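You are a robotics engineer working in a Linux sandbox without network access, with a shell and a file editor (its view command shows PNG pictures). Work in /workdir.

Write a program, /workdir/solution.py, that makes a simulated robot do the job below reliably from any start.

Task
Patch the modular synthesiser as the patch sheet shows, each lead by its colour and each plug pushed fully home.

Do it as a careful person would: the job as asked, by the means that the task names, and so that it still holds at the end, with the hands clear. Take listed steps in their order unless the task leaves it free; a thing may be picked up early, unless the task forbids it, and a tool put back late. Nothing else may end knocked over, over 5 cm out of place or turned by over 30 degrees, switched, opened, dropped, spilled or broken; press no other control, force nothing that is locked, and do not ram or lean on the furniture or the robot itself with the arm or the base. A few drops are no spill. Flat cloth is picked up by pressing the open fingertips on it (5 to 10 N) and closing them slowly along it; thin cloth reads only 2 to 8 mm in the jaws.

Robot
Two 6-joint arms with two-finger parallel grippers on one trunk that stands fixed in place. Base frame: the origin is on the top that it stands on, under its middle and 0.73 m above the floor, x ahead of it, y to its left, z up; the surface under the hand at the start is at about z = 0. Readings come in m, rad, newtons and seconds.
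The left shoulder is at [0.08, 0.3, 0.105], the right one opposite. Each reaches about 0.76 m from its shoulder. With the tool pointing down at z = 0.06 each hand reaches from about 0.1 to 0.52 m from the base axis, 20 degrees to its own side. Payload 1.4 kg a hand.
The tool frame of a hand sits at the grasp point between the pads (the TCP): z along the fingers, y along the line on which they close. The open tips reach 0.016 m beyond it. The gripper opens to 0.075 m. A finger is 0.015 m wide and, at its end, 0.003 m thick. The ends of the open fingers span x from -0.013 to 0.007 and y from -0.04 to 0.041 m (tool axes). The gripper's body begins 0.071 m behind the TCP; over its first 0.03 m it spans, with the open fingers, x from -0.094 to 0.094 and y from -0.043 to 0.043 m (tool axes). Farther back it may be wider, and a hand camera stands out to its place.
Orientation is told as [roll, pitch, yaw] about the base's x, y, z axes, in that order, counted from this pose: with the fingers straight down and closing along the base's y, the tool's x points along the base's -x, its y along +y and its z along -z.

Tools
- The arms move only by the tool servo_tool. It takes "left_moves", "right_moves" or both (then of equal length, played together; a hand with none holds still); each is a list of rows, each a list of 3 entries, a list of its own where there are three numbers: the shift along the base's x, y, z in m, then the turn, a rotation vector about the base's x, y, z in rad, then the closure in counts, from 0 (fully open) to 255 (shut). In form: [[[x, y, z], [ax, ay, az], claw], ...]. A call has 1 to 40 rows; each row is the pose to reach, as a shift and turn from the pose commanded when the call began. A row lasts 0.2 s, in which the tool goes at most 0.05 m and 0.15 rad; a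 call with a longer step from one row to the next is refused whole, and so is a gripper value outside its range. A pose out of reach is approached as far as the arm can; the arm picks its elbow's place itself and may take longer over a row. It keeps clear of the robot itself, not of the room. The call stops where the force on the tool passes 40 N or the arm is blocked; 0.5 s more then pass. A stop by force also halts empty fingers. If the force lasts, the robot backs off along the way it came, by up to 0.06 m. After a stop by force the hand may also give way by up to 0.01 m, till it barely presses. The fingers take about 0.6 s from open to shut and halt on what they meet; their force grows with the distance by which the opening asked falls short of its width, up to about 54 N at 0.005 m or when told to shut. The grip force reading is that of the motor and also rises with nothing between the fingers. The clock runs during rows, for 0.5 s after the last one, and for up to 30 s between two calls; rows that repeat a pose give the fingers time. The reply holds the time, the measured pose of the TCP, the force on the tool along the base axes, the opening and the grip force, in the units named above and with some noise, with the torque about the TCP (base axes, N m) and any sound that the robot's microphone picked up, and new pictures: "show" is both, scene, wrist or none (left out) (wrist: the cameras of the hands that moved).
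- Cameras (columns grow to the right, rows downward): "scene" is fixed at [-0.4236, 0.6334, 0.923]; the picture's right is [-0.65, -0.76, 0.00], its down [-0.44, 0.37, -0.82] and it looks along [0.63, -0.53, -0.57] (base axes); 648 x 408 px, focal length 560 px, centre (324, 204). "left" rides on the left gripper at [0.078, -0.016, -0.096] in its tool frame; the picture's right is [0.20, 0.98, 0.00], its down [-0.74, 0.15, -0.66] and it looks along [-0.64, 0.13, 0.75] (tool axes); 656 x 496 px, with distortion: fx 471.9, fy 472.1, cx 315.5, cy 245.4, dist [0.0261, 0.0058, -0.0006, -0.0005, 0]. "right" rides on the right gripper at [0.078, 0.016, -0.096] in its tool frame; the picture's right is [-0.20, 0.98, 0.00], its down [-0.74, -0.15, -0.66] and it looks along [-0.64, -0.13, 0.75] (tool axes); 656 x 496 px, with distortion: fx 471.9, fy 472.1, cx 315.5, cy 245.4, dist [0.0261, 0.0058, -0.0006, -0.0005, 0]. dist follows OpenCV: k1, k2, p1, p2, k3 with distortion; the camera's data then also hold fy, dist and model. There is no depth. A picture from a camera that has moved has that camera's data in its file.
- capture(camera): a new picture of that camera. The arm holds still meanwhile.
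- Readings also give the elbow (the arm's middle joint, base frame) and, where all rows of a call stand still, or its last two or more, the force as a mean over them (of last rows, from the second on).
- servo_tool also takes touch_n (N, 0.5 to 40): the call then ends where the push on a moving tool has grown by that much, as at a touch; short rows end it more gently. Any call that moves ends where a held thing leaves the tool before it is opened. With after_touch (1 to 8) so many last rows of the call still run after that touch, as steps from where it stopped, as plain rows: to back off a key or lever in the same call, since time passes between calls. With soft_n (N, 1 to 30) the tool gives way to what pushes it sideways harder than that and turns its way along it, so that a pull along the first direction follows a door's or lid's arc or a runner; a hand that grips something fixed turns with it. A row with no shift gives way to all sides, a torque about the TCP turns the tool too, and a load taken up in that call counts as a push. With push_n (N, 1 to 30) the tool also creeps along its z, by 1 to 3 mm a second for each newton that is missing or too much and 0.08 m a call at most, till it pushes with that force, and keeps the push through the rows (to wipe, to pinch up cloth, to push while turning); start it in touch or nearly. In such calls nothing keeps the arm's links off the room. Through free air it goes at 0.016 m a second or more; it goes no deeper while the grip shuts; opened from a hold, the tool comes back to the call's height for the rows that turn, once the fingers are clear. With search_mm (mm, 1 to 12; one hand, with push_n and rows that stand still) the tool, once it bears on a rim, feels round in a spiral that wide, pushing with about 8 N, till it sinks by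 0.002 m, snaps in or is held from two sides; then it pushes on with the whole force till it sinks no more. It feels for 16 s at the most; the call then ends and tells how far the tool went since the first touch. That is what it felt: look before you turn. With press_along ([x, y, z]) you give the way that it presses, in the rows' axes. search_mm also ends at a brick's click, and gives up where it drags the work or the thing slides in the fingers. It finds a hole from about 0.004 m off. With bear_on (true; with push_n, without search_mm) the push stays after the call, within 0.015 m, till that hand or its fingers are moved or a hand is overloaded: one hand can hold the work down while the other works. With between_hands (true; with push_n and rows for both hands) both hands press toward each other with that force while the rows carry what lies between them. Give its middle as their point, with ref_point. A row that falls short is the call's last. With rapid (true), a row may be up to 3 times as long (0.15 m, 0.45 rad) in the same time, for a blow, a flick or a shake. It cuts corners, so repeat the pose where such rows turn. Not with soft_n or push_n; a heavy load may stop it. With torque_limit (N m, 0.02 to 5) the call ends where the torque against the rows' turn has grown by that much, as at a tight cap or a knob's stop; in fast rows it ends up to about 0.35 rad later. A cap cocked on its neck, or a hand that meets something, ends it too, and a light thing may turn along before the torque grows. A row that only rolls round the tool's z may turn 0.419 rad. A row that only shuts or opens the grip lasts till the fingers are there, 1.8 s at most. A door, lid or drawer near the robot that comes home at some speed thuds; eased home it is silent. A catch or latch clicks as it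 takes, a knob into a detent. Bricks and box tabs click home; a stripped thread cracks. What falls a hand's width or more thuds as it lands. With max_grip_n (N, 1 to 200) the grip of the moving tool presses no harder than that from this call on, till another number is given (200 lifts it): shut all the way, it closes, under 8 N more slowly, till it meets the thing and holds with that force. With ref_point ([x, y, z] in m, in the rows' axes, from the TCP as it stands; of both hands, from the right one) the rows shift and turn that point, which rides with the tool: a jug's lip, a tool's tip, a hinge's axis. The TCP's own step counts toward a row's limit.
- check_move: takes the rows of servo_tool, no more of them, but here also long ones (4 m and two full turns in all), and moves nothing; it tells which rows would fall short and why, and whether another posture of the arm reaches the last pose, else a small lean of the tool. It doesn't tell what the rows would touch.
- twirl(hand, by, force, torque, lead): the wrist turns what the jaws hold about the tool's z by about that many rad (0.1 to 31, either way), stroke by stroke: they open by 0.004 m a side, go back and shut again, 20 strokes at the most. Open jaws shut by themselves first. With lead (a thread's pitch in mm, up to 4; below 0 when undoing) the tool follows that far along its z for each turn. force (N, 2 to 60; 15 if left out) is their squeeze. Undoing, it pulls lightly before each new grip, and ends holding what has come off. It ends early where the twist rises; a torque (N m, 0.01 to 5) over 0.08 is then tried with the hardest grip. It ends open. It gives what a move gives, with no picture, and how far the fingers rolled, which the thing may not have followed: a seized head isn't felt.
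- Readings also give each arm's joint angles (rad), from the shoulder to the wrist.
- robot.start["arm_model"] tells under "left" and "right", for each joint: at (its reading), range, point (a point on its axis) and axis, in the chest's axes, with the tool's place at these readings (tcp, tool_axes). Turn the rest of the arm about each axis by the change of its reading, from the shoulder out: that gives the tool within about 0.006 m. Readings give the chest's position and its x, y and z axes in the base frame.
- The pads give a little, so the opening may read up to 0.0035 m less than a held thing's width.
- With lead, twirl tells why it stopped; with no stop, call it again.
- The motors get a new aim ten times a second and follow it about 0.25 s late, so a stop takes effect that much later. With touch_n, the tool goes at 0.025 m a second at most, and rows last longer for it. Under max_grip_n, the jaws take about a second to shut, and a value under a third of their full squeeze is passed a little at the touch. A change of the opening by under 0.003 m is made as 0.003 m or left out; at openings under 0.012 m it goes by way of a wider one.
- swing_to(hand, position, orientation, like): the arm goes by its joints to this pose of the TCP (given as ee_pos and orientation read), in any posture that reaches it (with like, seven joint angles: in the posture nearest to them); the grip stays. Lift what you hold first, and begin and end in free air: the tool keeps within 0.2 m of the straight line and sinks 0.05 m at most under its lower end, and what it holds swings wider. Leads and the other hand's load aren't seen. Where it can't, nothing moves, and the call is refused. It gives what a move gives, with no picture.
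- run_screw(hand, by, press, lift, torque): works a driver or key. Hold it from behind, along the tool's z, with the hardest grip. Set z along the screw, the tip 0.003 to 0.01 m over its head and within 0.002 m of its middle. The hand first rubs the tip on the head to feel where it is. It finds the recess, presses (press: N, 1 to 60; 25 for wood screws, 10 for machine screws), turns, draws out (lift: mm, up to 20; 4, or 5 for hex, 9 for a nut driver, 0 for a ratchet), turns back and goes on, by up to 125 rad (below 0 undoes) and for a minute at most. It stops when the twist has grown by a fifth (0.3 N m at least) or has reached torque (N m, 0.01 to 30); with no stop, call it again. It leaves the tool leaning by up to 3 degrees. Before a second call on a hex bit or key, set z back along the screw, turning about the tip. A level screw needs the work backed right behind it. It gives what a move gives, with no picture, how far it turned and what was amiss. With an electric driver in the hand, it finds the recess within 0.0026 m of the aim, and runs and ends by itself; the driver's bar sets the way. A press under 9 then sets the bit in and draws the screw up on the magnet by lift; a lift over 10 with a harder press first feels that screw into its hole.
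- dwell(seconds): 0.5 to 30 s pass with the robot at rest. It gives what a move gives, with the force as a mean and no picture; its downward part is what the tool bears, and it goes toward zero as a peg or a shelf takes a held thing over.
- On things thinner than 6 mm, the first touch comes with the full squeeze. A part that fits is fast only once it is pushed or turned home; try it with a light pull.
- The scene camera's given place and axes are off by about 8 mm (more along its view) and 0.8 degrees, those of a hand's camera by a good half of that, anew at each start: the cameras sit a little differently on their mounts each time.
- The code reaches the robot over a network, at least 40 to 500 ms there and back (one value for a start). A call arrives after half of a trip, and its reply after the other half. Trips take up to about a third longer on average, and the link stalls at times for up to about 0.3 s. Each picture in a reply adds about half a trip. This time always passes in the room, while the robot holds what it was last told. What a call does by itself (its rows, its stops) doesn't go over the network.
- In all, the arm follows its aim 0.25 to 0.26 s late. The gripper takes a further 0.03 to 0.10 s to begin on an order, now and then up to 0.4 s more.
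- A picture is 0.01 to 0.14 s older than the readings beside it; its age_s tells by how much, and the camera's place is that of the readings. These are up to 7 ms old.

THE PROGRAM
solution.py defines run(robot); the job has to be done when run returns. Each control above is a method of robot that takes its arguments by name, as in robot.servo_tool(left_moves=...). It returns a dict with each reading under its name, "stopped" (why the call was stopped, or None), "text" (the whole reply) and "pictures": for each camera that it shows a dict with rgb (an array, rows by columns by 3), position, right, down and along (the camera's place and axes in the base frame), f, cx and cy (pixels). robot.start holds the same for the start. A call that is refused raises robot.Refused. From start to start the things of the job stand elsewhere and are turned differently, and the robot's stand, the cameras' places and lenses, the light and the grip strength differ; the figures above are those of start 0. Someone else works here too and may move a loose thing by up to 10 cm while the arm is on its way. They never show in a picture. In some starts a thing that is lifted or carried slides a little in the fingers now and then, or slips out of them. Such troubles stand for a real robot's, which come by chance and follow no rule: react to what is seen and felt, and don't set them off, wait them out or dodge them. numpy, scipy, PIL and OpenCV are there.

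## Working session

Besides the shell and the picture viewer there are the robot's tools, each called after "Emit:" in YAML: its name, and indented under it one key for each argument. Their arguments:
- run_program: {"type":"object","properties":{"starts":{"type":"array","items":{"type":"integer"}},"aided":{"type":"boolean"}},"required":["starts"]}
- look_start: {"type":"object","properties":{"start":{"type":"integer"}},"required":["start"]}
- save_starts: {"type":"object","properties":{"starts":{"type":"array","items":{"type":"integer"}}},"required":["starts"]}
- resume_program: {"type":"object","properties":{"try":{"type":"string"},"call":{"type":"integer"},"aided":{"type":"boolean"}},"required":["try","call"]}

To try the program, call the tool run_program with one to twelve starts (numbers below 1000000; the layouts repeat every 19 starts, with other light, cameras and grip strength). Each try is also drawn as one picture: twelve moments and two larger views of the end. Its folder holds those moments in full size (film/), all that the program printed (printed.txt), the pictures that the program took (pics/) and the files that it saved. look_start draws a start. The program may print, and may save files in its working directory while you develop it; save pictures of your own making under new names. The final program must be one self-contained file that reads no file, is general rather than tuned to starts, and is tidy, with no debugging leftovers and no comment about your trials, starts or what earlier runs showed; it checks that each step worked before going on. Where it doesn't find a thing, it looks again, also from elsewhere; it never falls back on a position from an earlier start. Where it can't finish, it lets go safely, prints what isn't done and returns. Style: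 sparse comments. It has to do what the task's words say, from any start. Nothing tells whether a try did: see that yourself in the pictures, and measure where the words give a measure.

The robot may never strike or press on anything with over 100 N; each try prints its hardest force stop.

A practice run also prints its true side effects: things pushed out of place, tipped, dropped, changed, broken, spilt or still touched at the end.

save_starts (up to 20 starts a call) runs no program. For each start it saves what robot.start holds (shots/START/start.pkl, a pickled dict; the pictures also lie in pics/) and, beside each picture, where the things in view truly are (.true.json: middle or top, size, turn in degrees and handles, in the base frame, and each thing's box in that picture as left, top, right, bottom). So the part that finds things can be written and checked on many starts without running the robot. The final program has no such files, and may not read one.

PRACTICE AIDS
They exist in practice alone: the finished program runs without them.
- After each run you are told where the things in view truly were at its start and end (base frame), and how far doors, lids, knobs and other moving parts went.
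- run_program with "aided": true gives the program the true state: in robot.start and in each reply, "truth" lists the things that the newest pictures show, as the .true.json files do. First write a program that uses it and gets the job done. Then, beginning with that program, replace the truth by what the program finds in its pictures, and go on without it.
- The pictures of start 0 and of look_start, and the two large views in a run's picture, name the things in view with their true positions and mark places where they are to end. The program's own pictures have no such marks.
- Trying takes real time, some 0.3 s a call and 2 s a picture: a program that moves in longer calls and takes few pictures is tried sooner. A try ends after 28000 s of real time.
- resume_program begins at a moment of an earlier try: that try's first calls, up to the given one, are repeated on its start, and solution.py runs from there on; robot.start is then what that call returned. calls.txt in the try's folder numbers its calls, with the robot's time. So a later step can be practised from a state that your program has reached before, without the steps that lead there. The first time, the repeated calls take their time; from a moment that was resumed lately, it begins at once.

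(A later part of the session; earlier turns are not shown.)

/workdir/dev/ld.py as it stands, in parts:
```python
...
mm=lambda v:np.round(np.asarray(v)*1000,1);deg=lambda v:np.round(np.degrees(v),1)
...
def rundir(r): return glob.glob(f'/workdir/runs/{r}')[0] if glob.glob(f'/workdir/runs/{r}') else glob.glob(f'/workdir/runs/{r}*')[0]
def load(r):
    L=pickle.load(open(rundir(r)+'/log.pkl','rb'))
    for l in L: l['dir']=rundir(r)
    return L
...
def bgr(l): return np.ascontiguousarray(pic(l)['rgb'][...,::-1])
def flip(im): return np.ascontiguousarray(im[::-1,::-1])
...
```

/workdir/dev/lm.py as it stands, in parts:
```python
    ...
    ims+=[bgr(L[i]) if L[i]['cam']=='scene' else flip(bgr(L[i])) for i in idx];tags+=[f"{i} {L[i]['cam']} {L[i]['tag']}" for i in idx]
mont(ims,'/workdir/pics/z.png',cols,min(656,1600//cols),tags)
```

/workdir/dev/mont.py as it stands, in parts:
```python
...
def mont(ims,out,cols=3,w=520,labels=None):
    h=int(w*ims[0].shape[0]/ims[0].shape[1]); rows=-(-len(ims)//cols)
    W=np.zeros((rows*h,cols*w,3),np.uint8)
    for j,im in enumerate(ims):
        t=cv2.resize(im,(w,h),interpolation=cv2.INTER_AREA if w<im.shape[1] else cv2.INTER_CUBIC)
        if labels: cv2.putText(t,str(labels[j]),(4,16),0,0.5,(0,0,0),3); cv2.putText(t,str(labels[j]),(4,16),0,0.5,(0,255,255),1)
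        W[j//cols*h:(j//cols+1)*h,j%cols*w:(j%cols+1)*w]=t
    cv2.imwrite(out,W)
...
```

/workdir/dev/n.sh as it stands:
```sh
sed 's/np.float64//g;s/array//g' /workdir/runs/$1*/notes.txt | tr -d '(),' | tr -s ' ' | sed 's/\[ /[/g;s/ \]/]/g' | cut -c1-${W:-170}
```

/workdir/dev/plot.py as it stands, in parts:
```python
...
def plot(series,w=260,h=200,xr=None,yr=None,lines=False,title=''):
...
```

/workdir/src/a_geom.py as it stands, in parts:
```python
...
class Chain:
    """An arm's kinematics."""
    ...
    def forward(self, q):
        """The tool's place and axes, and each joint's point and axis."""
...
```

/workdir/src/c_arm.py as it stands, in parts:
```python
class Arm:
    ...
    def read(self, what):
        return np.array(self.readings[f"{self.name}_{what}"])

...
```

```bash
cd /workdir; ls; ls runs 2>/dev/null | tail; python3 dev/s.py 023 | cut -c1-260
```

```text
dev
pics
runs
shots
solution.py
src
src_old
start0
019_start9
020_start14
020_start3
020_start9
021_start9
022_start9
023_start14
023_start2
023_start3
023_start9
== 023_start14 gave up {6: 'green', 14: 'green', 13: 'orange', 12: 'orange', 0: 'red', 5: 'red', 10: 'blue'}
49 green p23 f H32/0 H60/0 g10.8 (-2,15,57° t60) W (-7,18,34° t31) I6az20..... v-0..... v-5 p15 p22 p28 snap p34 OK
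101 green p42 f f f H60/0 H60/0 H46/0 g10.8 (-2,11,56° t53) W (-6,13,45° t44) W (-7,15,43° t40) I14az-10.... v-4 p15 snap p22 OK
150 orange p59 f H60/0 g10.3 (-4,20,59° t60) W (-7,23,35° t32) I13az-49.... v-8 p15 snap p22 OK
185 orange p70 f H60/0 H32/0 g1.9 FAIL
197 orange p73 f H60/0 H32/0 g2.4 (13,34,49° t52) laid FAIL
212 orange p77 f H60/0 g10.8 (-1,15,57° t58) W (-7,18,40° t39) I12az-20......... v0..... v0... v-8 p15 snap p22 OK
276 red p103 f H46/1 H68/1 g10.8 (-4,14,53° t54) W (-8,17,37° t34) I0az30.. v-7 p15 p22 p28 p34 I0az-0... v-7 p15 p22 p28 snap p34 OK
325 red p118 f H60/0 g10.8 (-2,12,60° t56) W (-5,12,40° t36) I5az-1.... v0. v-0...... v0... v-0... v0 lostFalse I5az-61.. v-1..... v1........... v0... laid FAIL
443 red p170 f H60/0 g10.8 (-1,14,65° t66) W (-3,16,56° t54) W (-6,17,44° t40) I5az-61... v-0.... v0............ v0.. I5az-1......... v-0.............. laid FAIL
571 red p225 f f H60/1 H76/1 g9.2 (-5,10,70° t62 s20) laid FAIL
589 red p230 f f H60/1 g10.5 (3,16,61° t65) W (-4,21,29° t26) I5az20.... v-4 p15 snap p22 OK
625 blue p242 f H68/1 g10.5 (-4,19,58° t69 s28) W (-8,20,41° t38) I10az-29... v-8 p15 snap p22 OK
659 blue p252 f H46/5 <stopped in row 5 (right hand): the force on the tool pa> g0.0 FAIL
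== 023_start2 gave up {6: 'green', 13: 'orange', 12: 'orange', 0: 'red'}
47 green p22 f H32/0 H60/0 g10.7 (-4,13,57° t60) W (-7,15,39° t36) I6az20... v-5 p15 p22 snap p28 OK
82 green p33 f H84/2 H60/1 g10.7 (-5,12,58° t65) W (-5,11,58° t57) laid FAIL
105 green p39 f H60/1 g10.3 (-5,19,63° t56) W (-9,22,43° t38 s28) laid FAIL
126 green p44 f H68/1 g0.0 FAIL
136 green p46 f H60/0 g8.4 <stopped in row 3 (left hand): the held thing left the t> FAIL
150 orange p48 f H76/1 H60/0 g10.7 (-2,14,63° t60) W (-5,16,34° t30) I13az-30... v-7 p15 snap p22 OK
186 orange p59 f f H32/0 g0.0 FAIL
198 orange p62 f H60/0 g10.5 (7,20,61° t62) W (0,22,31° t28) I12az-0.... v1...... v-7 p15 p22 p28 snap p34 OK
248 red p80 f H60/0 g10.5 (-3,14,62° t60) W (-8,17,37° t33) I0az30.... v-7 p15 p22 p28 snap p34 OK
284 red p91 f H60/1 H60/0 H60/0 H60/0 FAIL
== 023_start3 gave up {13: 'orange', 6: 'green'}
45 orange p21 f H46/0 H68/1 g10.4 (-5,13,61° t68) W (-6,14,54° t65) W (-6,14,58° t63) I13az-10....... v-0...... v0.. v0.... v0. I13az30....... lostTrue laid FAIL
142 orange p61 f H60/5 g9.3 (-3,15,67° t59) W (-8,17,32° t33) FAIL
160 orange p66 f f f H60/1 g10.1 (-4,20,58° t61) W (-6,21,35° t33) I13az-31... v-6 p15 snap p22 OK
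195 orange p78 f f H60/0 g10.7 (-2,14,68° t69) W (-2,15,58° t64) W (-2,14,58° t61) I12az-9.... lostTrue I12az21.. lostTrue laid FAIL
242 orange p94 f f f f f f f f f f f f f FAIL
265 green p105 f H60/0 g10.6 (-3,15,75° t72) W (-8,18,38° t34) I6az30... v-7 p15 p22 p28 snap p34 OK
300 green p115 f H32/0 g9.6 (-0,20,42° t46 s24) laid FAIL
313 green p118 f H46/0 g10.7 (-1,17,55° t57 s29) W <stopped in row 11 (left hand): the held thing left the > (-12,4,19° s14) FAIL
== 023_start9 gave up {13: 'orange', 12: 'orange'}
59 orange p27 f H46/0 g10.6 (-2,15,59° t59) W (-5,17,33° t29) I13az-30........ v-0.... v-7 p15 p22 snap p28 OK
112 orange p47 f f < ['the right forearm leant on something, up to 6 N']> H60/1 H46/0 H68/1 H32/0 g9.9 (-1,19,46° t52 s28) W (-5,23,35° t32) I12az-31.... v-7 p15 snap p22 OK
154 green p62 f H60/0 g10.6 (-2,14,61° t60) W-nofind laid FAIL
171 green p66 f H60/0 g10.6 (-4,13,55° t56) W-nofind laid FAIL
189 green p70 f H60/0 g10.6 (-3,14,56° t57) W-nofind laid FAIL
206 green p74 f H60/0 g10.6 (-3,13,57° t58) W-nofind laid FAIL
223 green p78 f H60/0 g10.6 (-3,14,67° t70) W-nofind laid FAIL
240 blue p82 f H76/1 g9.9 (-4,19,80° t76 s29) W-nofind laid <stopped in row 1 (right hand): the force on the tool pa> FAIL
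```

```bash
cd /workdir; nproc; free -g | head -2; df -h /workdir | tail -1; grep -l search_mm dev/*.py src_old/* 2>/dev/null; cat dev/mv.py; cat > dev/t30.py <<'E'
exec(open('/workdir/dev/ld.py').read())
M=[]
for r in ('023_start14','023_start2','023_start3','023_start9'):
    m=pickle.load(open(rundir(r)+'/mov.pkl','rb'))
    for x in m:x['run']=r
    M+=m
print(len(M))
n=0
for m in M:
    if m['run']=='023_start14' and 495<m['call']<535 and 'insert' in (m['by'],m['by2']):
        print(m['call'],m['by'][:6],'da',np.degrees(m['a']-m['a0']).round(2),'dq',np.degrees(m['q']-m['q0']).round(2),'a-q',np.degrees(m['a']-m['q']).round(2))
E
python3 dev/t30.py
```

```text
2
               total        used        free      shared  buff/cache   available
Mem:               3           0           3           0           0           3
/dev/vda        252G  2.6G   79G   4% /
dev/e5.py
dev/e6.py
exec(open('/workdir/dev/ld.py').read())
M=pickle.load(open(rundir(sys.argv[1])+'/mov.pkl','rb'));L=load(sys.argv[1]);am=[l for l in L if 'arm_model' in l][0]
C={n:Chain(am['arm_model'][n],np.array(am['chest position'])) for n in('left','right')}
for m in M:
    if m['call'] in eval('np.r_['+sys.argv[2]+']'):
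        c=C[m['arm']];p=c.forward(m['q'])[0];print(m['call'],m['by'],m['by2'],m['rows'],'at',mm(p),'aim-at',mm(c.forward(m['a'])[0]-p),deg(m['a']-m['q']),m['F'])
996
496 nudge da [-0.08  0.22 -0.24  0.02 -0.06 -0.06] dq [ 0.02 -0.01  0.03 -0.03  0.01  0.01] a-q [-0.11 -0.77  0.6  -0.81  0.02  0.21]
498 nudge da [-0.08  0.23 -0.25  0.03 -0.06 -0.06] dq [-0.07  0.07 -0.1   0.14 -0.01 -0.01] a-q [-0.13 -0.61  0.45 -0.92 -0.03  0.16]
500 nudge da [-0.08  0.23 -0.25  0.03 -0.06 -0.06] dq [-0.09 -0.12  0.1  -0.08 -0.07 -0.06] a-q [-0.12 -0.27  0.1  -0.81 -0.02  0.16]
502 nudge da [-0.08  0.22 -0.23  0.02 -0.06 -0.06] dq [ 0.03 -0.   -0.02  0.02  0.03  0.02] a-q [-0.23 -0.05 -0.12 -0.81 -0.1   0.08]
504 nudge da [-0.08  0.2  -0.21  0.01 -0.06 -0.06] dq [-0.16  0.04 -0.08  0.04 -0.04 -0.03] a-q [-0.15  0.11 -0.24 -0.84 -0.12  0.05]
506 nudge da [-0.08  0.16 -0.12 -0.04 -0.05 -0.05] dq [ 0.02  0.07  0.02 -0.09  0.02  0.01] a-q [-0.25  0.2  -0.39 -0.79 -0.19 -0.01]
508 nudge da [-0.07  0.14 -0.15  0.01 -0.05 -0.05] dq [-0.08  0.24 -0.35 -0.   -0.06 -0.05] a-q [-0.24  0.1  -0.18 -0.78 -0.18 -0.01]
510 insert da [0.02 2.46 3.93 0.87 0.06 0.04] dq [-0.01  0.62  2.24 -4.34 -0.34 -0.1 ] a-q [-0.21  1.94  1.51  4.43  0.22  0.13]
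512 insert da [ 0.21 -2.82 -3.55 -1.51 -0.22 -0.13] dq [-0.08  0.01 -1.52  2.61  0.07 -0.23] a-q [ 0.08 -0.89 -0.52  0.32 -0.07  0.23]
514 nudge da [ 0.04 -0.72  0.33  0.39  0.03  0.03] dq [ 0.22 -0.88 -0.22  0.71 -0.01  0.01] a-q [-0.1  -0.73  0.03 -0.   -0.03  0.25]
516 nudge da [ 0.03 -0.39  0.5  -0.11  0.02  0.02] dq [-0.04 -0.12 -0.06  0.    0.01  0.02] a-q [-0.03 -1.    0.6  -0.12 -0.02  0.25]
517 insert da [ 0.03 -1.06 -9.17 10.75  0.02 -0.25] dq [-0.15 -1.49 -7.7  10.18 -0.25 -0.43] a-q [ 0.15 -0.58 -0.87  0.45  0.25  0.43]
518 travel da [ 14.56  19.61 -19.55  29.26  43.78  68.74] dq [ 14.8   18.51 -20.38  29.21  43.57  68.64] a-q [-0.09  0.52 -0.04  0.5   0.47  0.53]
520 bring da [-0.24  1.23  2.9  -3.42  0.28 -0.42] dq [-0.15  1.12  2.99 -3.6   0.06  0.02] a-q [-0.15  0.5  -0.12  0.55  0.57 -0.04]
522 nudge da [-0.28 -0.27  0.71 -0.68 -0.07 -0.36] dq [-0.11  0.01  0.34 -0.68  0.01 -0.34] a-q [-0.32  0.22  0.25  0.55  0.49 -0.06]
524 nudge da [-0.19 -0.39  0.7  -0.47 -0.05 -0.24] dq [-0.28 -0.08  0.43 -0.75 -0.07 -0.3 ] a-q [-0.23 -0.09  0.52  0.83  0.51  0.  ]
526 nudge da [-0.02 -0.44  0.61 -0.18 -0.   -0.02] dq [-0.03 -0.02  0.42 -0.51 -0.02  0.07] a-q [-0.22 -0.5   0.71  1.16  0.53 -0.09]
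528 nudge da [ 0.01 -0.5   0.55 -0.03  0.    0.02] dq [-0.05 -0.45  0.48 -0.39  0.03 -0.08] a-q [-0.16 -0.54  0.78  1.52  0.5   0.02]
530 nudge da [ 0.05 -0.39  0.43  0.    0.01  0.06] dq [ 0.06 -0.56  0.51 -0.16  0.07  0.01] a-q [-0.17 -0.37  0.7   1.68  0.45  0.07]
532 nudge da [ 0.06 -0.2   0.29 -0.04  0.02  0.08] dq [ 0.    0.1  -0.06  0.04  0.04  0.13] a-q [-0.11 -0.68  1.05  1.61  0.42  0.02]
534 nudge da [ 0.06 -0.19  0.28 -0.03  0.02  0.08] dq [ 0.01 -0.46  0.35 -0.   -0.02  0.02] a-q [-0.06 -0.42  0.98  1.58  0.46  0.08]
```

```bash
cd /workdir; grep -n search_mm dev/e5.py dev/e6.py | cut -c1-260; ls -la --time-style=full-iso dev/e5.py dev/e6.py; cat > dev/t30.py <<'E'
exec(open('/workdir/dev/ld.py').read())
import matplotlib; matplotlib.use('Agg'); import matplotlib.pyplot as plt
M=[]
for r in ('023_start14','023_start2','023_start3','023_start9'):
    m=pickle.load(open(rundir(r)+'/mov.pkl','rb'))
    for x in m:x['run']=r
    M+=m
fig,ax=plt.subplots(2,3,figsize=(13,8));ax=ax.ravel()
S=[m for m in M if m['by']=='travel' and m['ok']]
for j in range(6):
    dq=np.array([np.degrees(m['q']-m['q0'])[j] for m in S]);e=np.array([np.degrees(m['a']-m['q'])[j] for m in S])
    ax[j].plot(e,'.')
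plt.savefig('/workdir/pics/z.png',dpi=70)
E
python3 dev/t30.py
```

```text
dev/e5.py:19:        r=a.send([(np.zeros(3),np.zeros(3),255)]*3,push_n=20,search_mm=4,press_along=[0,0,-1]);state(a,'search');print([l for l in r['text'].split('\n') if not l.startswith(('left_','right_','chest','head'))]);a.look();b.look();truth(a,'green')
dev/e6.py:25:    r=a.send([a.aim]*3,push_n=20,search_mm=4,press_along=[0,0,-1]);state(a,'search');said(r);a.look();truth(a,'green')
-rw-r--r-- 1 agent agent 1560 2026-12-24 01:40:30.530153343 +0000 dev/e5.py
-rw-r--r-- 1 agent agent 1705 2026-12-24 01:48:46.575094151 +0000 dev/e6.pyTraceback (most recent call last):
  File "/workdir/dev/t30.py", line 2, in <module>
    import matplotlib; matplotlib.use('Agg'); import matplotlib.pyplot as plt
    ^^^^^^^^^^^^^^^^^
ModuleNotFoundError: No module named 'matplotlib'
```

```bash
cd /workdir; cat > dev/t30.py <<'E'
exec(open('/workdir/dev/ld.py').read())
seqs=[]
for r in ('023_start14','023_start2','023_start3','023_start9'):
    M=pickle.load(open(rundir(r)+'/mov.pkl','rb'));L=load(r);am=[l for l in L if 'arm_model' in l][0]
    C={n:Chain(am['arm_model'][n],np.array(am['chest position'])) for n in('left','right')}
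    cur=None
    for m in M:
        m['C']=C[m['arm']];m['run']=r
        if m['by']=='travel' and m['by2']=='insert': cur=[m];seqs.append(cur)
        elif cur is not None and m['by'] in('nudge','bring') and m['by2']=='insert': cur.append(m)
        else: cur=None
for s in seqs:
    if s[0]['run']=='023_start14' and 325<s[0]['call']<571: continue
    if len(s)<5: continue
    print(s[0]['run'],s[0]['call'])
    for m in s[1:7]:
        f=lambda q:m['C'].forward(q)[0]
        print('  da',np.degrees(m['a']-m['a0']).round(2),'dq',np.degrees(m['q']-m['q0']).round(2),'a-q',np.degrees(m['a']-m['q']).round(1),mm(f(m['a'])-f(m['a0'])),mm(f(m['q'])-f(m['q0'])))
E
python3 dev/t30.py | head -40
```

```text
023_start14 70
  da [ 0.06  1.29  2.05 -2.68  1.07  0.14] dq [ 0.08  1.01  1.18 -2.27  1.    0.04] a-q [ 0.1  0.8  0.1 -0.2  0.9  0.1] [  3.3  -2.  -16. ] [  3.5  -3.9 -10.6]
  da [ 0.06  0.26  0.78 -0.41  0.04  0.08] dq [ 0.21  0.63  0.86 -0.44  0.51  0.37] a-q [-0.   0.5  0.  -0.2  0.4 -0.2] [-0.7  1.4 -4.9] [-0.3  1.4 -7.1]
  da [ 0.14  0.07  0.05 -0.02 -0.01  0.17] dq [ 0.01 -0.02  0.05 -0.02 -0.    0.02] a-q [ 0.1  0.5  0.  -0.2  0.4 -0. ] [-0.9 -0.4 -0.6] [-0.1  0.1 -0.1]
  da [ 0.14  0.08  0.02 -0.01 -0.01  0.17] dq [ 0.18  0.14  0.02  0.01 -0.02  0.06] a-q [ 0.1  0.5  0.  -0.2  0.4  0.1] [-0.8 -0.4 -0.6] [-1.2 -0.4 -1. ]
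023_start14 230
  da [-0.75  0.11  5.14 -5.96  0.08 -0.97] dq [-0.19  0.18  4.74 -5.93  0.07 -0.35] a-q [-0.5  0.1  0.6 -0.5  0.5 -0.4] [  2.3  -1.8 -22.9] [  1.3   1.8 -21.4]
  da [-0.6  -0.69  1.02 -0.83  0.03 -0.78] dq [-1.02 -0.03  1.21 -1.37 -0.   -1.13] a-q [-0.1 -0.5  0.4  0.   0.5 -0. ] [ 1.2 -3.2 -2.3] [ 2.6 -3.2 -5.2]
  da [ 0.06 -0.21  0.08  0.17 -0.01  0.08] dq [-0.07 -0.23 -0.09  0.17  0.   -0.15] a-q [ 0.1 -0.5  0.6  0.   0.5  0.2] [-0.5 -0.8  0.3] [ 0.1 -0.5  1.1]
  da [ 0.16 -0.13  0.1   0.16 -0.01  0.2 ] dq [ 0.22 -0.23  0.16  0.    0.01  0.04] a-q [ 0.  -0.4  0.5  0.2  0.5  0.4] [-0.7 -0.5 -0. ] [-0.8 -0.2  0. ]
  da [ 0.16 -0.08  0.08  0.13 -0.01  0.21] dq [ 0.09  0.03  0.    0.11 -0.    0.42] a-q [ 0.1 -0.5  0.6  0.2  0.5  0.2] [-0.7 -0.3 -0.1] [-0.3  0.1 -0.1]
  da [ 0.15 -0.08  0.07  0.13 -0.01  0.19] dq [ 0.01  0.09 -0.06  0.12 -0.01  0.09] a-q [ 0.2 -0.7  0.7  0.2  0.5  0.3] [-0.6 -0.4 -0. ] [-0.1 -0.1 -0. ]
023_start3 72
  da [ 0.38  2.17  2.36 -2.87  0.61  0.38] dq [ 0.66  2.38  2.16 -2.79  0.52  0.38] a-q [-0.  -0.1  0.8 -0.8  0.5 -0.2] [ -1.   -0.5 -18.9] [ -1.9   1.5 -19.2]
  da [-0.17 -0.15  0.53 -0.63 -0.05 -0.3 ] dq [ 0.    0.06  0.62 -0.6   0.   -0.09] a-q [-0.2 -0.3  0.7 -0.9  0.5 -0.4] [ 0.4 -1.2 -1.5] [-0.4 -1.  -2.9]
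  da [-0.17 -0.05  0.1  -0.28 -0.05 -0.28] dq [-0.22 -0.15  0.1  -0.32  0.04 -0.44] a-q [-0.2 -0.2  0.7 -0.8  0.4 -0.3] [ 0.7 -0.3 -0.1] [ 1.2 -0.6  0.6]
  da [-0.15 -0.14  0.21 -0.28 -0.04 -0.26] dq [ 0.14  0.1   0.13 -0.1   0.02  0.09] a-q [-0.5 -0.4  0.8 -1.   0.3 -0.6] [ 0.5 -0.8 -0.2] [-0.7  0.3 -1. ]
  da [-0.15 -0.15  0.13 -0.18 -0.04 -0.25] dq [-0.18 -0.1   0.25 -0.41 -0.02 -0.54] a-q [-0.4 -0.5  0.6 -0.8  0.3 -0.3] [ 0.5 -0.7  0.2] [ 0.7 -0.9 -0.5]
  da [-0.13 -0.14  0.04 -0.08 -0.04 -0.22] dq [-0.18  0.02  0.03 -0.31 -0.   -0.4 ] a-q [-0.4 -0.6  0.7 -0.6  0.3 -0.2] [ 0.5 -0.5  0.5] [ 1.  -0.1 -0. ]
023_start3 122
  da [-0.98  1.87  2.3  -3.72 -0.97 -0.32] dq [-1.55  1.21  2.71 -4.18 -1.85 -0.46] a-q [-0.1  0.5 -0.3  0.2 -0.1  0.1] [  2.8  -0.9 -15.5] [  3.3  -1.5 -14.2]
  da [ 0.17  0.14  0.5  -0.61  0.14  0.1 ] dq [ 0.1   0.26  0.48 -0.72  0.04 -0.  ] a-q [ 0.   0.3 -0.2  0.3 -0.   0.2] [-0.7  0.1 -2.4] [-0.3  0.3 -2.6]
  da [ 0.17 -0.01  0.27 -0.22  0.14  0.1 ] dq [ 0.02  0.08  0.21 -0.29  0.02  0.01] a-q [ 0.2  0.2 -0.2  0.3  0.1  0.3] [-0.8 -0.  -1.1] [-0.1 -0.  -1. ]
  da [ 0.16  0.01  0.15 -0.12  0.13  0.1 ] dq [ 0.14  0.25  0.02 -0.15 -0.06  0.03] a-q [ 0.2  0.  -0.   0.4  0.3  0.3] [-0.6  0.2 -0.7] [-0.5  0.9 -1. ]
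  da [ 0.16 -0.09  0.07  0.06  0.13  0.1 ] dq [-0.02  0.    0.06 -0.09  0.1  -0.02] a-q [ 0.4 -0.1 -0.   0.5  0.3  0.5] [-0.7  0.  -0.1] [ 0.3 -0.3 -0.1]
  da [ 0.17 -0.1   0.07  0.07  0.14  0.11] dq [ 0.19 -0.04 -0.01  0.16 -0.05  0.03] a-q [ 0.3 -0.1  0.   0.4  0.5  0.5] [-0.7  0.  -0.1] [-1.1  0.5 -0.2]
023_start9 78
  da [ 0.11  0.93  3.28 -4.52  0.37  0.08] dq [ 0.3   1.09  2.42 -4.68  0.44 -0.04] a-q [ 0.1  0.   0.5 -0.3  0.4 -0.1] [  2.9   2.6 -18.6] [  5.5   6.5 -15.2]
  da [-0.11 -0.72  1.58 -0.93 -0.01 -0.13] dq [ 0.   -0.05  1.58 -0.82  0.07 -0.13] a-q [ 0.  -0.7  0.5 -0.4  0.3 -0.1] [-2.1 -3.2 -3.3] [-2.7 -3.3 -6.8]
  da [-0.12 -0.18  0.13 -0.03 -0.02 -0.14] dq [-0.06 -0.09  0.35 -0.14 -0.05 -0.08] a-q [-0.1 -0.8  0.3 -0.3  0.4 -0.2] [ 0.  -0.9  0.3] [-0.6 -1.  -1.1]
  da [-0.12  0.01 -0.23  0.14 -0.02 -0.14] dq [-0.03  0.    0.03 -0.01  0.1  -0.13] a-q [-0.1 -0.7  0.  -0.1  0.2 -0.2] [ 0.7 -0.2  0.9] [ 0.2 -0.5 -0.1]
  da [-0.12  0.04 -0.26  0.14 -0.02 -0.14] dq [-0.06  0.06 -0.08  0.04 -0.01 -0.14] a-q [-0.2 -0.8 -0.1 -0.   0.2 -0.2] [ 0.8 -0.1  0.9] [ 0.3 -0.2  0. ]
  da [-0.11  0.05 -0.26  0.14 -0.02 -0.13] dq [-0.11 -0.07  0.06 -0.05 -0.02 -0.13] a-q [-0.2 -0.7 -0.5  0.2  0.2 -0.2] [ 0.8 -0.1  0.9] [ 0.3 -0.6  0.1]
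```

```bash
cd /workdir; cat dev/r.sh dev/lm.py; sh dev/r.sh 023_start14 70 80 | cut -c1-220; sh dev/r.sh 023_start2 59 65 | cut -c1-220;  sh dev/r.sh 023_start2 91 99 | cut -c1-220; python3 dev/lm.py 023_start14 70,71,72,74,75,76 023_start2 61,92,93 3
```

```text
sh /workdir/dev/n.sh $1 | awk -F'[][ ]' -v a=$2 -v b=$3 '$2>=a && $2<=b' | sed 's/ t[0-9]*\]/]/' | cut -c1-${C:-125}
exec(open('/workdir/dev/ld.py').read())
A=sys.argv[1:];cols=int(A.pop()) if len(A)%2 else 4;ims=[];tags=[]
for r,sel in zip(A[::2],A[1::2]):
    L=load(r)
    idx=[i for i,l in enumerate(L) if l['tag'].split(' ')[0] in sel.split(',')] if sel[0].isalpha() else [i for i in eval('np.r_['+sel+']') if i<len(L)]
    ims+=[bgr(L[i]) if L[i]['cam']=='scene' else flip(bgr(L[i])) for i in idx];tags+=[f"{i} {L[i]['cam']} {L[i]['tag']}" for i in idx]
mont(ims,'/workdir/pics/z.png',cols,min(656,1600//cols),tags)
[70 c187] find orange [230. -301.8 0.] True [[265.7 -342.2 5.8] -146.3 0.0] []
[71 c189] hover orange cost 0.4 60 [0.5 0. -0.87] [9.2 -283. -44.1] [-3.7 -1.7 2.1] -142.7 -28.8
[71 c189] true [0.268 -0.346 0.009] -41 72 [-0.007 0.025]
[71 c189] true [0.275 -0.194 0.063] -145 1 [0.038 0.088]
[72 c191] hover orange cost 0.2003 32 [0.48 -0.15 -0.87] [9.2 -283. -43.8] [-0. 0. 0.3] -140.8 -29.3
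[72 c191] true [0.268 -0.346 0.009] -41 72 [-0.007 0.025]
[72 c191] true [0.275 -0.194 0.063] -145 1 [0.038 0.088]
[72 c195] gripped p=[265.6 -338.8 19.8] z=[-0.33 -0.37 -0.87] F=[-0.7 0.6 0.7] open=0.0019 gf=49.6
[72 c195] pinch-plug [-0.1 0.3 -1.7]
[72 c195] true [0.242 -0.36 0.007] -55 86 [-0.003 0.017]
[72 c197] FAIL real 421.7 cpu 29.26
[72 c197] CHECKPOINT 197 orange
[73 c199] find orange [262. -343.9 7.9] True [[259.7 -324.1 6.6] -157.9 0.0] []
[74 c201] hover orange cost 0.4 60 [0.5 -0. -0.87] [2.8 -263.3 -44.1] [-4.6 -0.2 1.3] -153.3 -28.9
[74 c201] true [0.261 -0.327 0.009] -50 72 [-0.007 0.025]
[74 c201] true [0.275 -0.194 0.063] -145 0 [0.038 0.088]
[75 c203] hover orange cost 0 32 [0.49 0. -0.87] [3. -262.9 -43.9] [0.3 0.5 0.3] -151.4 -28.0
[75 c203] true [0.261 -0.326 0.009] -49 72 [-0.007 0.025]
[75 c203] true [0.275 -0.194 0.063] -145 0 [0.038 0.088]
[75 c206] gripped p=[260.7 -320.3 19.9] z=[-0.43 -0.22 -0.87] F=[1. 0.7 1.1] open=0.0024 gf=50.1
[75 c206] pinch-plug [0.2 1. -1.6]
[75 c206] true [0.242 -0.335 0.006] -62 89 [-0.003 0.015]
[76 c208] hold [12.9 -0.3 33.8] [48.9 -0.8] 29 [1. 1. 1. 0. 0.] 0.0024 true 51.5
[76 c210] laid 110 [-0.5 -0.4 4.2]
[76 c212] FAIL real 455.8 cpu 32.56
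[76 c212] CHECKPOINT 212 orange
[77 c214] find orange [229.5 -342.2 0.] True [[222.9 -327.4 5.8] -157.3 0.0] []
[78 c216] hover orange cost 0.4 60 [0.5 0. -0.87] [-32.7 -266.2 -45.2] [-3.2 -0.7 1.] -157.9 0.0
[78 c216] true [0.225 -0.33 0.007] -58 83 [-0.004 0.018]
[78 c216] true [0.275 -0.194 0.063] -145 0 [0.038 0.088]
[78 c220] gripped p=[223.1 -324.5 14.] z=[-0.46 -0.18 -0.87] F=[2.1 0.3 3.9] open=0.0108 gf=50.0
[78 c220] pinch-plug [0.3 2.5 -4.7]
[78 c220] true [0.224 -0.328 0.007] -65 88 [-0.003 0.016]
[79 c222] hold [-1.3 -0.5 14.6] [57.4 -0.1] 33.6 [1. 1. 1. 0. 0.] 0.0108 true 57.5
[80 c224] wipe 0.0 0.08726646259971647 26 found [0.6 -1.2 -5.]
[80 c227] wiped [-1. -10.8 -8.9] [0.8 -6.8 0.4] 4.5 0.0116
[59 c188] find orange [230. -262.5 0.] True [] [[253.7 -281.2 26.1]
[60 c190] find orange [253.7 -281.2 26.1] True [[258.3 -282.6 19.8] -132.5 -47.4] []
[61 c192] hover orange cost 6.664e-33 32 [0.18 -0. -0.98] [61.7 -256.4 -33.7] [-0.6 0.1 -1.5] -134.7 -42.7
[61 c192] true [0.247 -0.286 0.014] -38 58 [-0.005 0.033]
[61 c192] true [0.215 -0.155 0.063] -130 1 [0.038 0.088]
[61 c196] gripped p=[259.1 -281.4 28.9] z=[-0.12 -0.13 -0.98] F=[0.1 1.4 1.5] open=0.0 gf=41.8
[61 c196] pinch-plug [0.7 0.3 -4.]
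[61 c198] FAIL real 392.2 cpu 27.02
[61 c198] CHECKPOINT 198 orange
[62 c200] find orange [258.3 -282.6 19.8] True [[231.7 -293.7 13.2] -142.3 0.0] []
[63 c202] hover orange cost 0.4 60 [0.5 0. -0.87] [37. -269.1 -36.3] [0.9 -0.6 2.4] -141.7 16.3
[63 c202] true [0.22 -0.298 0.009] -35 72 [-0.007 0.025]
[63 c206] gripped p=[235.1 -291.7 19.3] z=[-0.4 -0.3 -0.87] F=[1.2 1.2 0.4] open=0.0105 gf=54.3
[63 c206] pinch-plug [-0.2 0.5 -8.3]
[63 c206] true [0.208 -0.304 0.007] -56 92 [-0.003 0.016]
[64 c208] hold [7.2 -0.4 19.5] [61.4 0.] 34.1 [1. 1. 1. 0. 0.] 0.0105 true 62.5
[65 c210] wipe 0.045 0.08726646259971647 26 found [-2.8 0.9 0.3]
[65 c213] wiped [43.4 -11.8 -7.3] [-1.9 -4.7 2.8] 6.1 0.0115
[91 c286] find red [230. 217.1 0.] True [[259.8 245.5 7.5] 137.7 0.0] [[353.1 23.5 5.8]
[92 c288] hover red cost 0.6608 60 [0.49 0.17 -0.85] [40.6 272.1 -44.8] [-2.2 0.9 -0.3] 132.7 -21.6
[92 c288] true [0.257 0.244 0.009] 30 72 [-0.007 0.025]
[92 c288] true [0.23 0.105 0.063] 130 1 [0.038 0.088]
[93 c290] hover red cost 0.4 60 [0.15 0. -0.99] [41.2 271.2 -45.] [0.6 -0.9 -0.2] 134.6 0.0
[93 c290] true [0.257 0.244 0.009] 30 72 [-0.007 0.025]
[93 c290] true [0.23 0.105 0.063] 130 1 [0.038 0.088]
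[94 c292] hover red cost 0.4 60 [0.5 0. -0.87] [40. 271.6 -44.8] [-1.2 0.5 0.2] 133.6 -21.6
[94 c292] true [0.257 0.244 0.009] 30 72 [-0.007 0.025]
[94 c292] true [0.23 0.105 0.063] 130 1 [0.038 0.088]
[95 c294] hover red cost 0.4 60 [0.15 -0. -0.99] [41. 271.3 -44.8] [1. -0.3 -0.] 134.7 0.0
[95 c294] true [0.257 0.244 0.009] 30 72 [-0.007 0.025]
[95 c294] true [0.23 0.105 0.063] 130 1 [0.038 0.088]
[95 c294] FAIL real 586.3 cpu 38.74
```

View /workdir/pics/z.png

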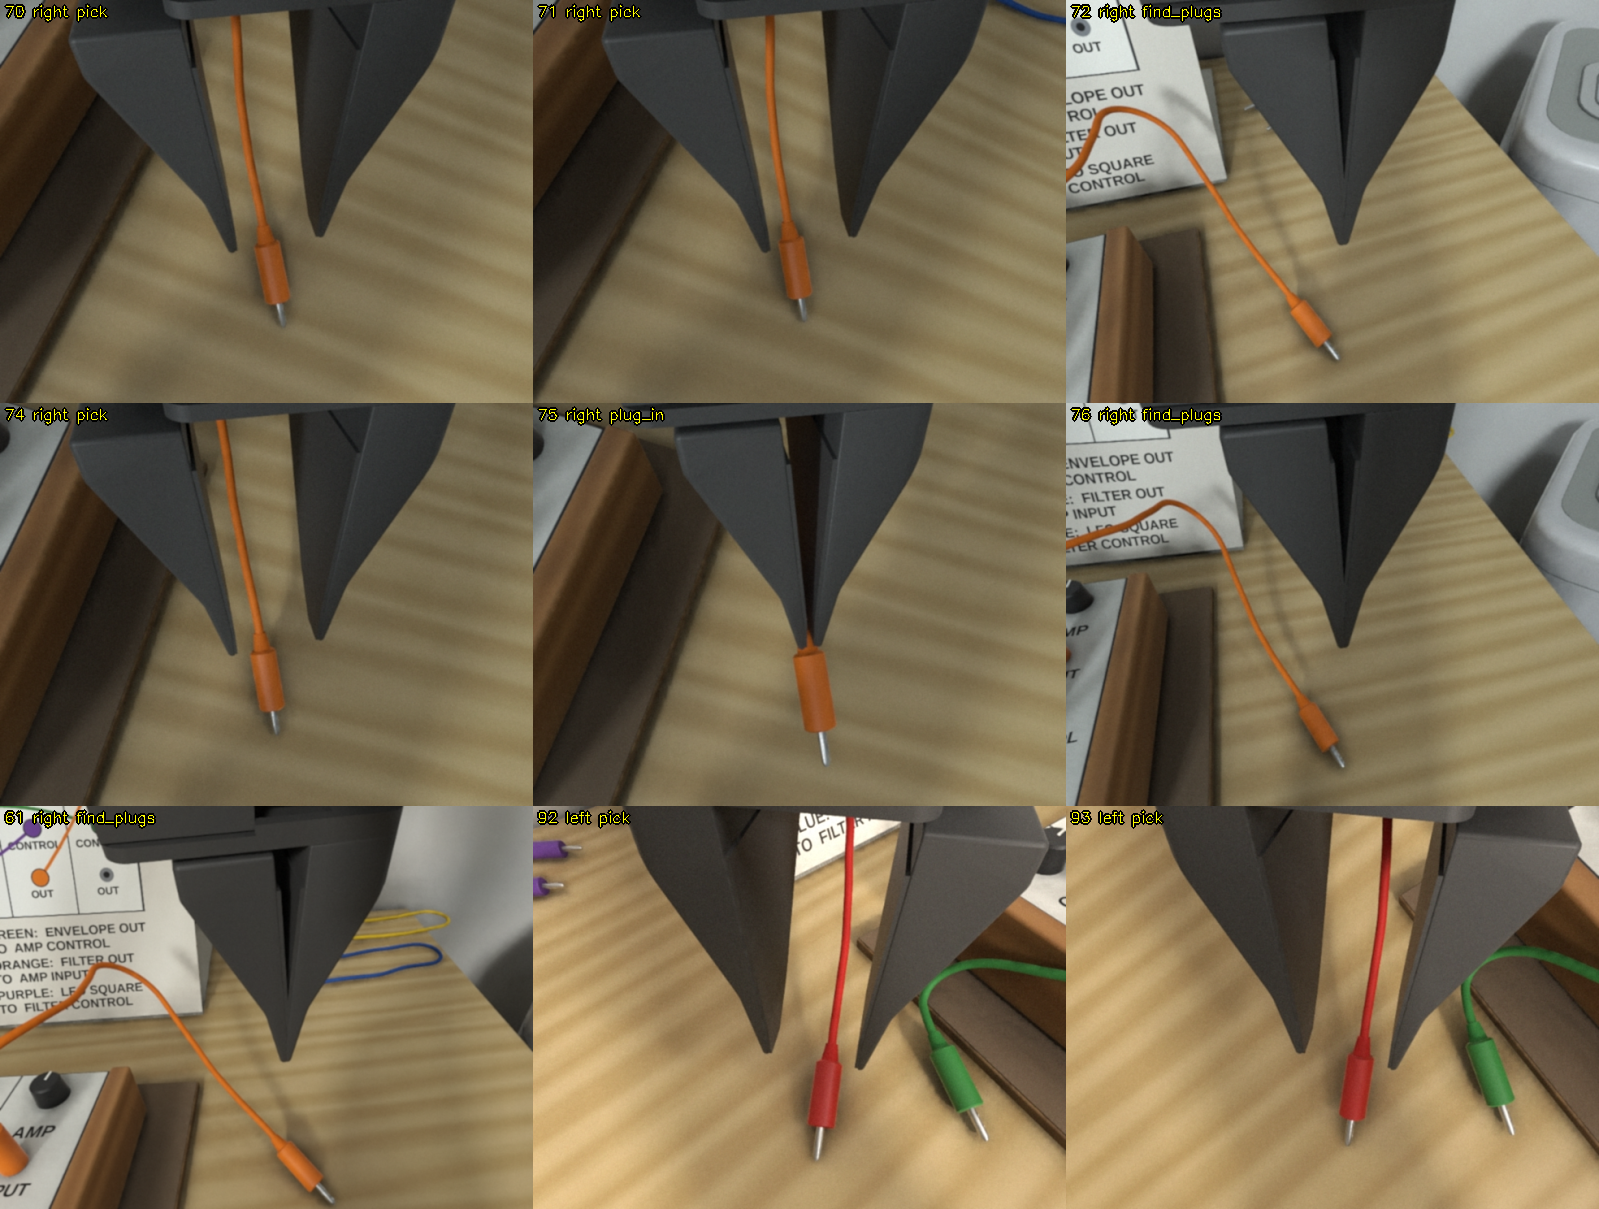

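```bash
cd /workdir; python3 - <<'E'
exec(open('/workdir/dev/ld.py').read())
L=load('023_start14')
print([(i,l['tag']) for i,l in enumerate(L) if i>232])
sc=[l for l in L if l['cam']=='scene']
ims=[cv2.resize(bgr(l)[90:290,190:455],(656,496),interpolation=cv2.INTER_CUBIC) for l in (sc[1],sc[3],sc[-1])]+[flip(bgr(L[i])) for i in (234,236,245,247,249,252)]
mont(ims,'/workdir/pics/z.png',3,533,['']*9)
E
```

```text
[(233, 'wipe'), (234, 'wipe'), (235, 'insert'), (236, 'insert'), (237, 'insert'), (238, 'insert'), (239, 'insert'), (240, 'seated'), (241, 'find_plugs'), (242, 'pick'), (243, 'plug_in'), (244, 'wipe'), (245, 'wipe'), (246, 'insert'), (247, 'insert'), (248, 'insert'), (249, 'insert'), (250, 'seated'), (251, 'find_plugs'), (252, 'pick')]
```

View /workdir/pics/z.png

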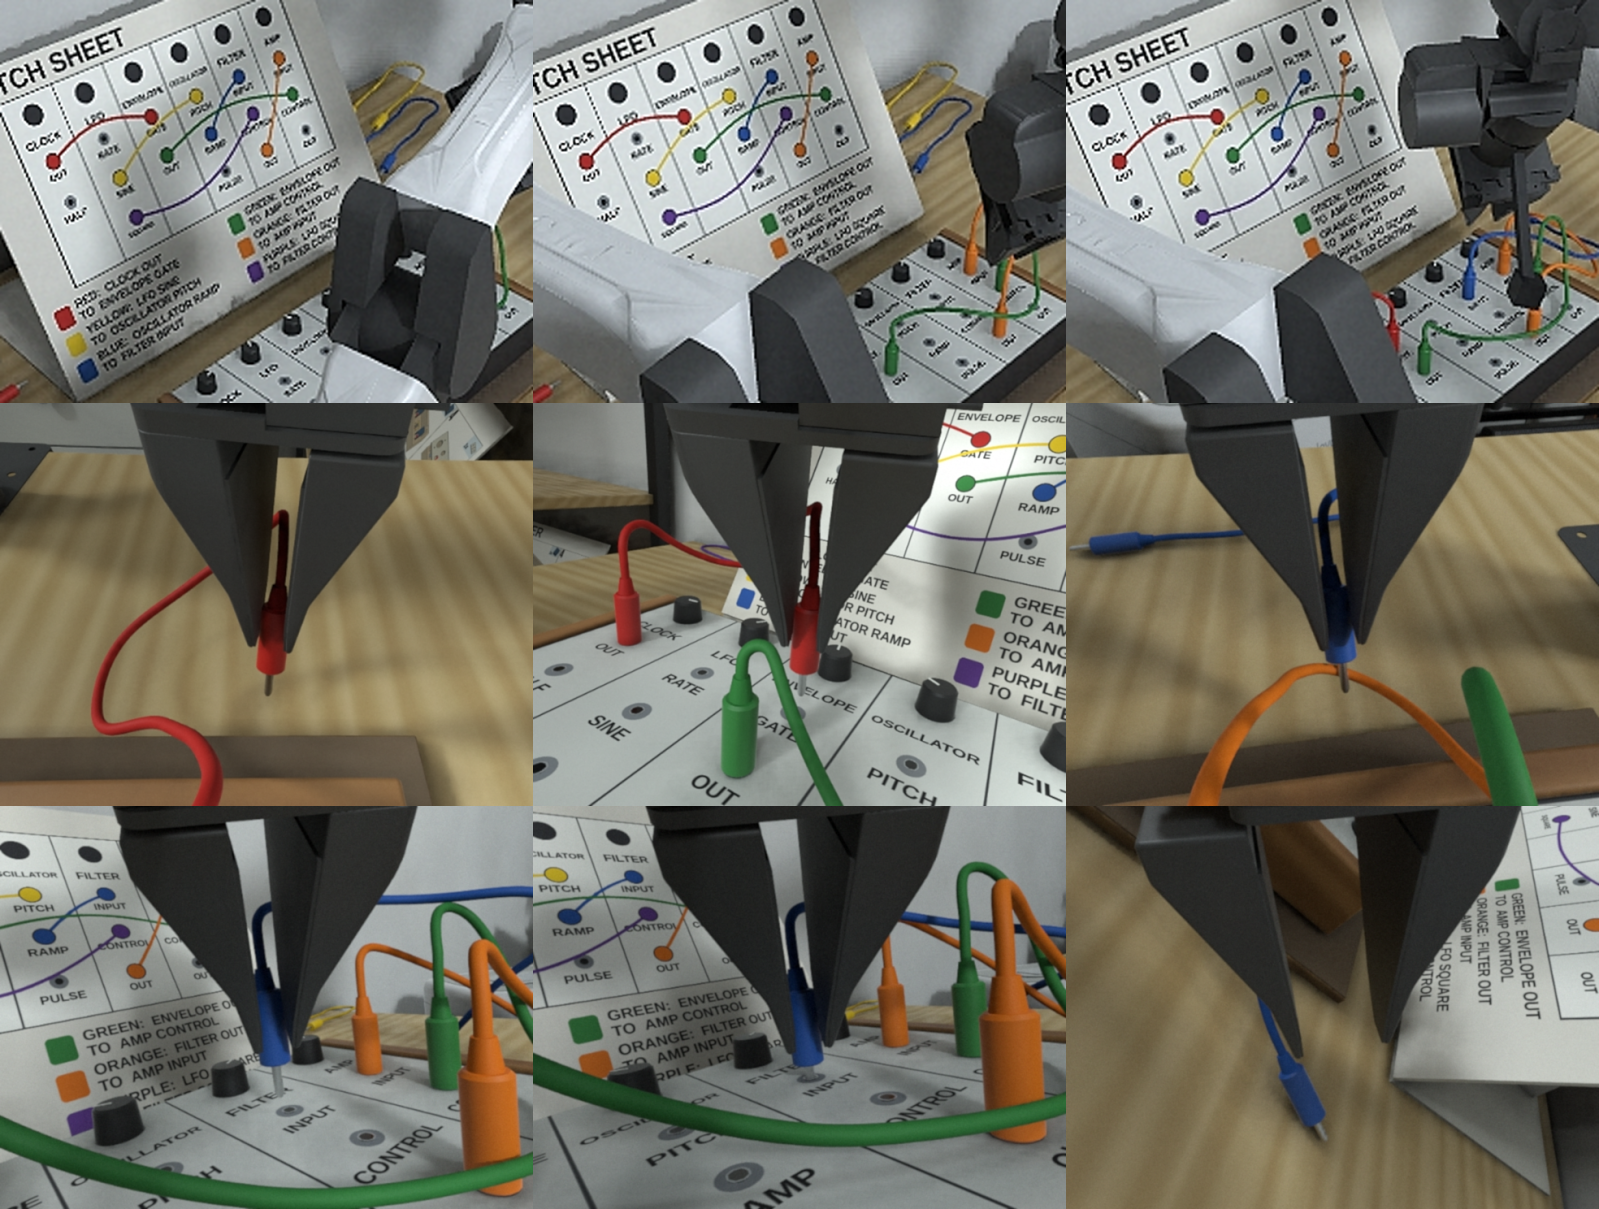

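```bash
cd /workdir; cat > dev/t30.py <<'E'
exec(open('/workdir/dev/ld.py').read())
for r in ('023_start14','023_start2','023_start3','023_start9'):
    M=pickle.load(open(rundir(r)+'/mov.pkl','rb'))
    for arm in('left','right'):
        S=[m for m in M if m['arm']==arm and m['by'] in('nudge','bring') and m['by2'] in('insert','settle')]
        dq=np.degrees([m['q']-m['q0'] for m in S]);e=np.degrees([m['a']-m['q'] for m in S])
        print(r,arm,len(S),'+',np.round([np.median(e[dq[:,j]>.25,j]) for j in range(6)],2),'-',np.round([np.median(e[dq[:,j]<-.25,j]) for j in range(6)],2))
    t=open(rundir(r)+'/notes.txt').read()
    s=np.array([np.fromstring(x,sep=' ') for x in re.findall(r'shift \[(.*?)\]',t)]);f=np.array([np.fromstring(x,sep=' ') for x in re.findall(r'found \[(.*?)\]',t)])
    print('  shift',s.mean(0).round(1),abs(s).max(0),'found',abs(f).max(0))
E
python3 dev/t30.py 2>/dev/null; sh dev/r.sh 023_start14 252 260; python3 dev/mv.py 023_start14 660:668
```

```text
023_start14 left 93 + [0.35 0.32 0.3  0.42 0.58 0.11] - [-0.23 -0.73 -0.64  0.06 -0.21 -0.03]
023_start14 right 28 + [-0.01 -0.13  0.2   0.84  0.72  0.2 ] - [-0.16 -0.7  -0.71  0.04   nan -0.15]
  shift [ 0.4 -1.6 -0.9] [2.  6.3 6.7] found [2.  1.9 5.5]
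023_start2 left 13 + [0.06 0.13 0.63  nan 0.62 0.12] - [-0.01  1.07   nan -0.2    nan -0.22]
023_start2 right 15 + [0.39  nan 0.4   nan  nan 0.5 ] - [-0.13 -0.41  0.07 -0.26   nan -0.32]
  shift [0.4 1.2 0.9] [1.5 2.5 2.6] found [2.8 1.4 3.2]
023_start3 left 4 + [ nan 0.42 0.52  nan  nan  nan] - [  nan   nan   nan -0.03   nan -0.25]
023_start3 right 29 + [ 0.15  0.33  0.43 -0.11  0.43  0.06] - [-0.09 -0.9  -0.68 -0.2  -0.32 -0.1 ]
  shift [-0.6 -0.6  0.3] [2.8 2.5 2.3] found [2.8 1.4 5.6]
023_start9 left 5 + [0.4   nan 0.24  nan  nan 0.32] - [  nan   nan   nan -0.15   nan   nan]
023_start9 right 17 + [0.13 0.13 0.42  nan 0.42 0.2 ] - [ nan  nan  nan -0.4  nan  nan]
  shift [ 0.1 -2.1 -3.4] [1.1 3.  4.8] found [2.9 0.8 4.4]
[252 c661] find blue [230. -301.8 0.] True [[345.1 -328.3 5.8] -20.7 -18.0] []
[253 c663] hover blue cost 5.311 46 [0.28 -0.61 -0.74] [96. -272.2 -46.2] [3.3 -2.7 0.] -22.9 -17.7
[253 c663] true [0.275 -0.143 0.063] -131 0 [0.038 0.088]
[253 c663] true [0.356 -0.333 0.009] 60 73 [-0.006 0.024]
[253 c667] said stopped in row 5 right hand: the force on the tool passed its limit at 40 N the readings are from after the s
[253 c668] gripped p=[341.6 -332.2 19.4] z=[0.69 -0.04 -0.72] F=[0.4 -1.1 0.9] open=0.0 gf=39.0
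[253 c668] pinch-plug [1.6 0.1 3.6]
[253 c668] true [0.381 -0.342 0.006] 57 90 [-0.002 0.015]
[253 c670] FAIL real 1717 cpu 84.79
660 travel look_at 13 at [ 204.5 -303.4  130. ] aim-at [ 0.3 -1.5  1.8] [-0.8  0.3 -0.6  0.5 -0.3 -0.6] [ 4.1 -0.6  3.8]
662 travel pick 14 at [ 319.8 -328.6   62.1] aim-at [-1.  -0.8  0.5] [-0.1 -0.6  0.3  0.1  0.2 -0.3] [-1.2 -1.7  0.4]
664 bring pick 4 at [ 343.3 -331.8   34.5] aim-at [-3.1 -0.4 -2.5] [ 0.6 -0.   0.3  0.4  1.   0.8] [-0.3  0.5  4.7]
665 nudge settle 1 at [ 341.7 -332.    33.4] aim-at [-4.1 -0.6 -1.5] [ 0.6 -0.7  0.2  1.1  1.   0.7] [2.1 1.1 0.1]
666 nudge settle 1 at [ 340.  -333.3   32.1] aim-at [-3.6  0.4 -0.1] [ 0.7 -1.   0.1  1.4  0.9  0.7] [2.7 1.2 0.1]
667 nudge pick 5 at [ 341.5 -332.9   19.2] aim-at [-0. -0.  0.] [-0. -0.  0.  0. -0. -0.] [0.4 0.4 0.6]
```

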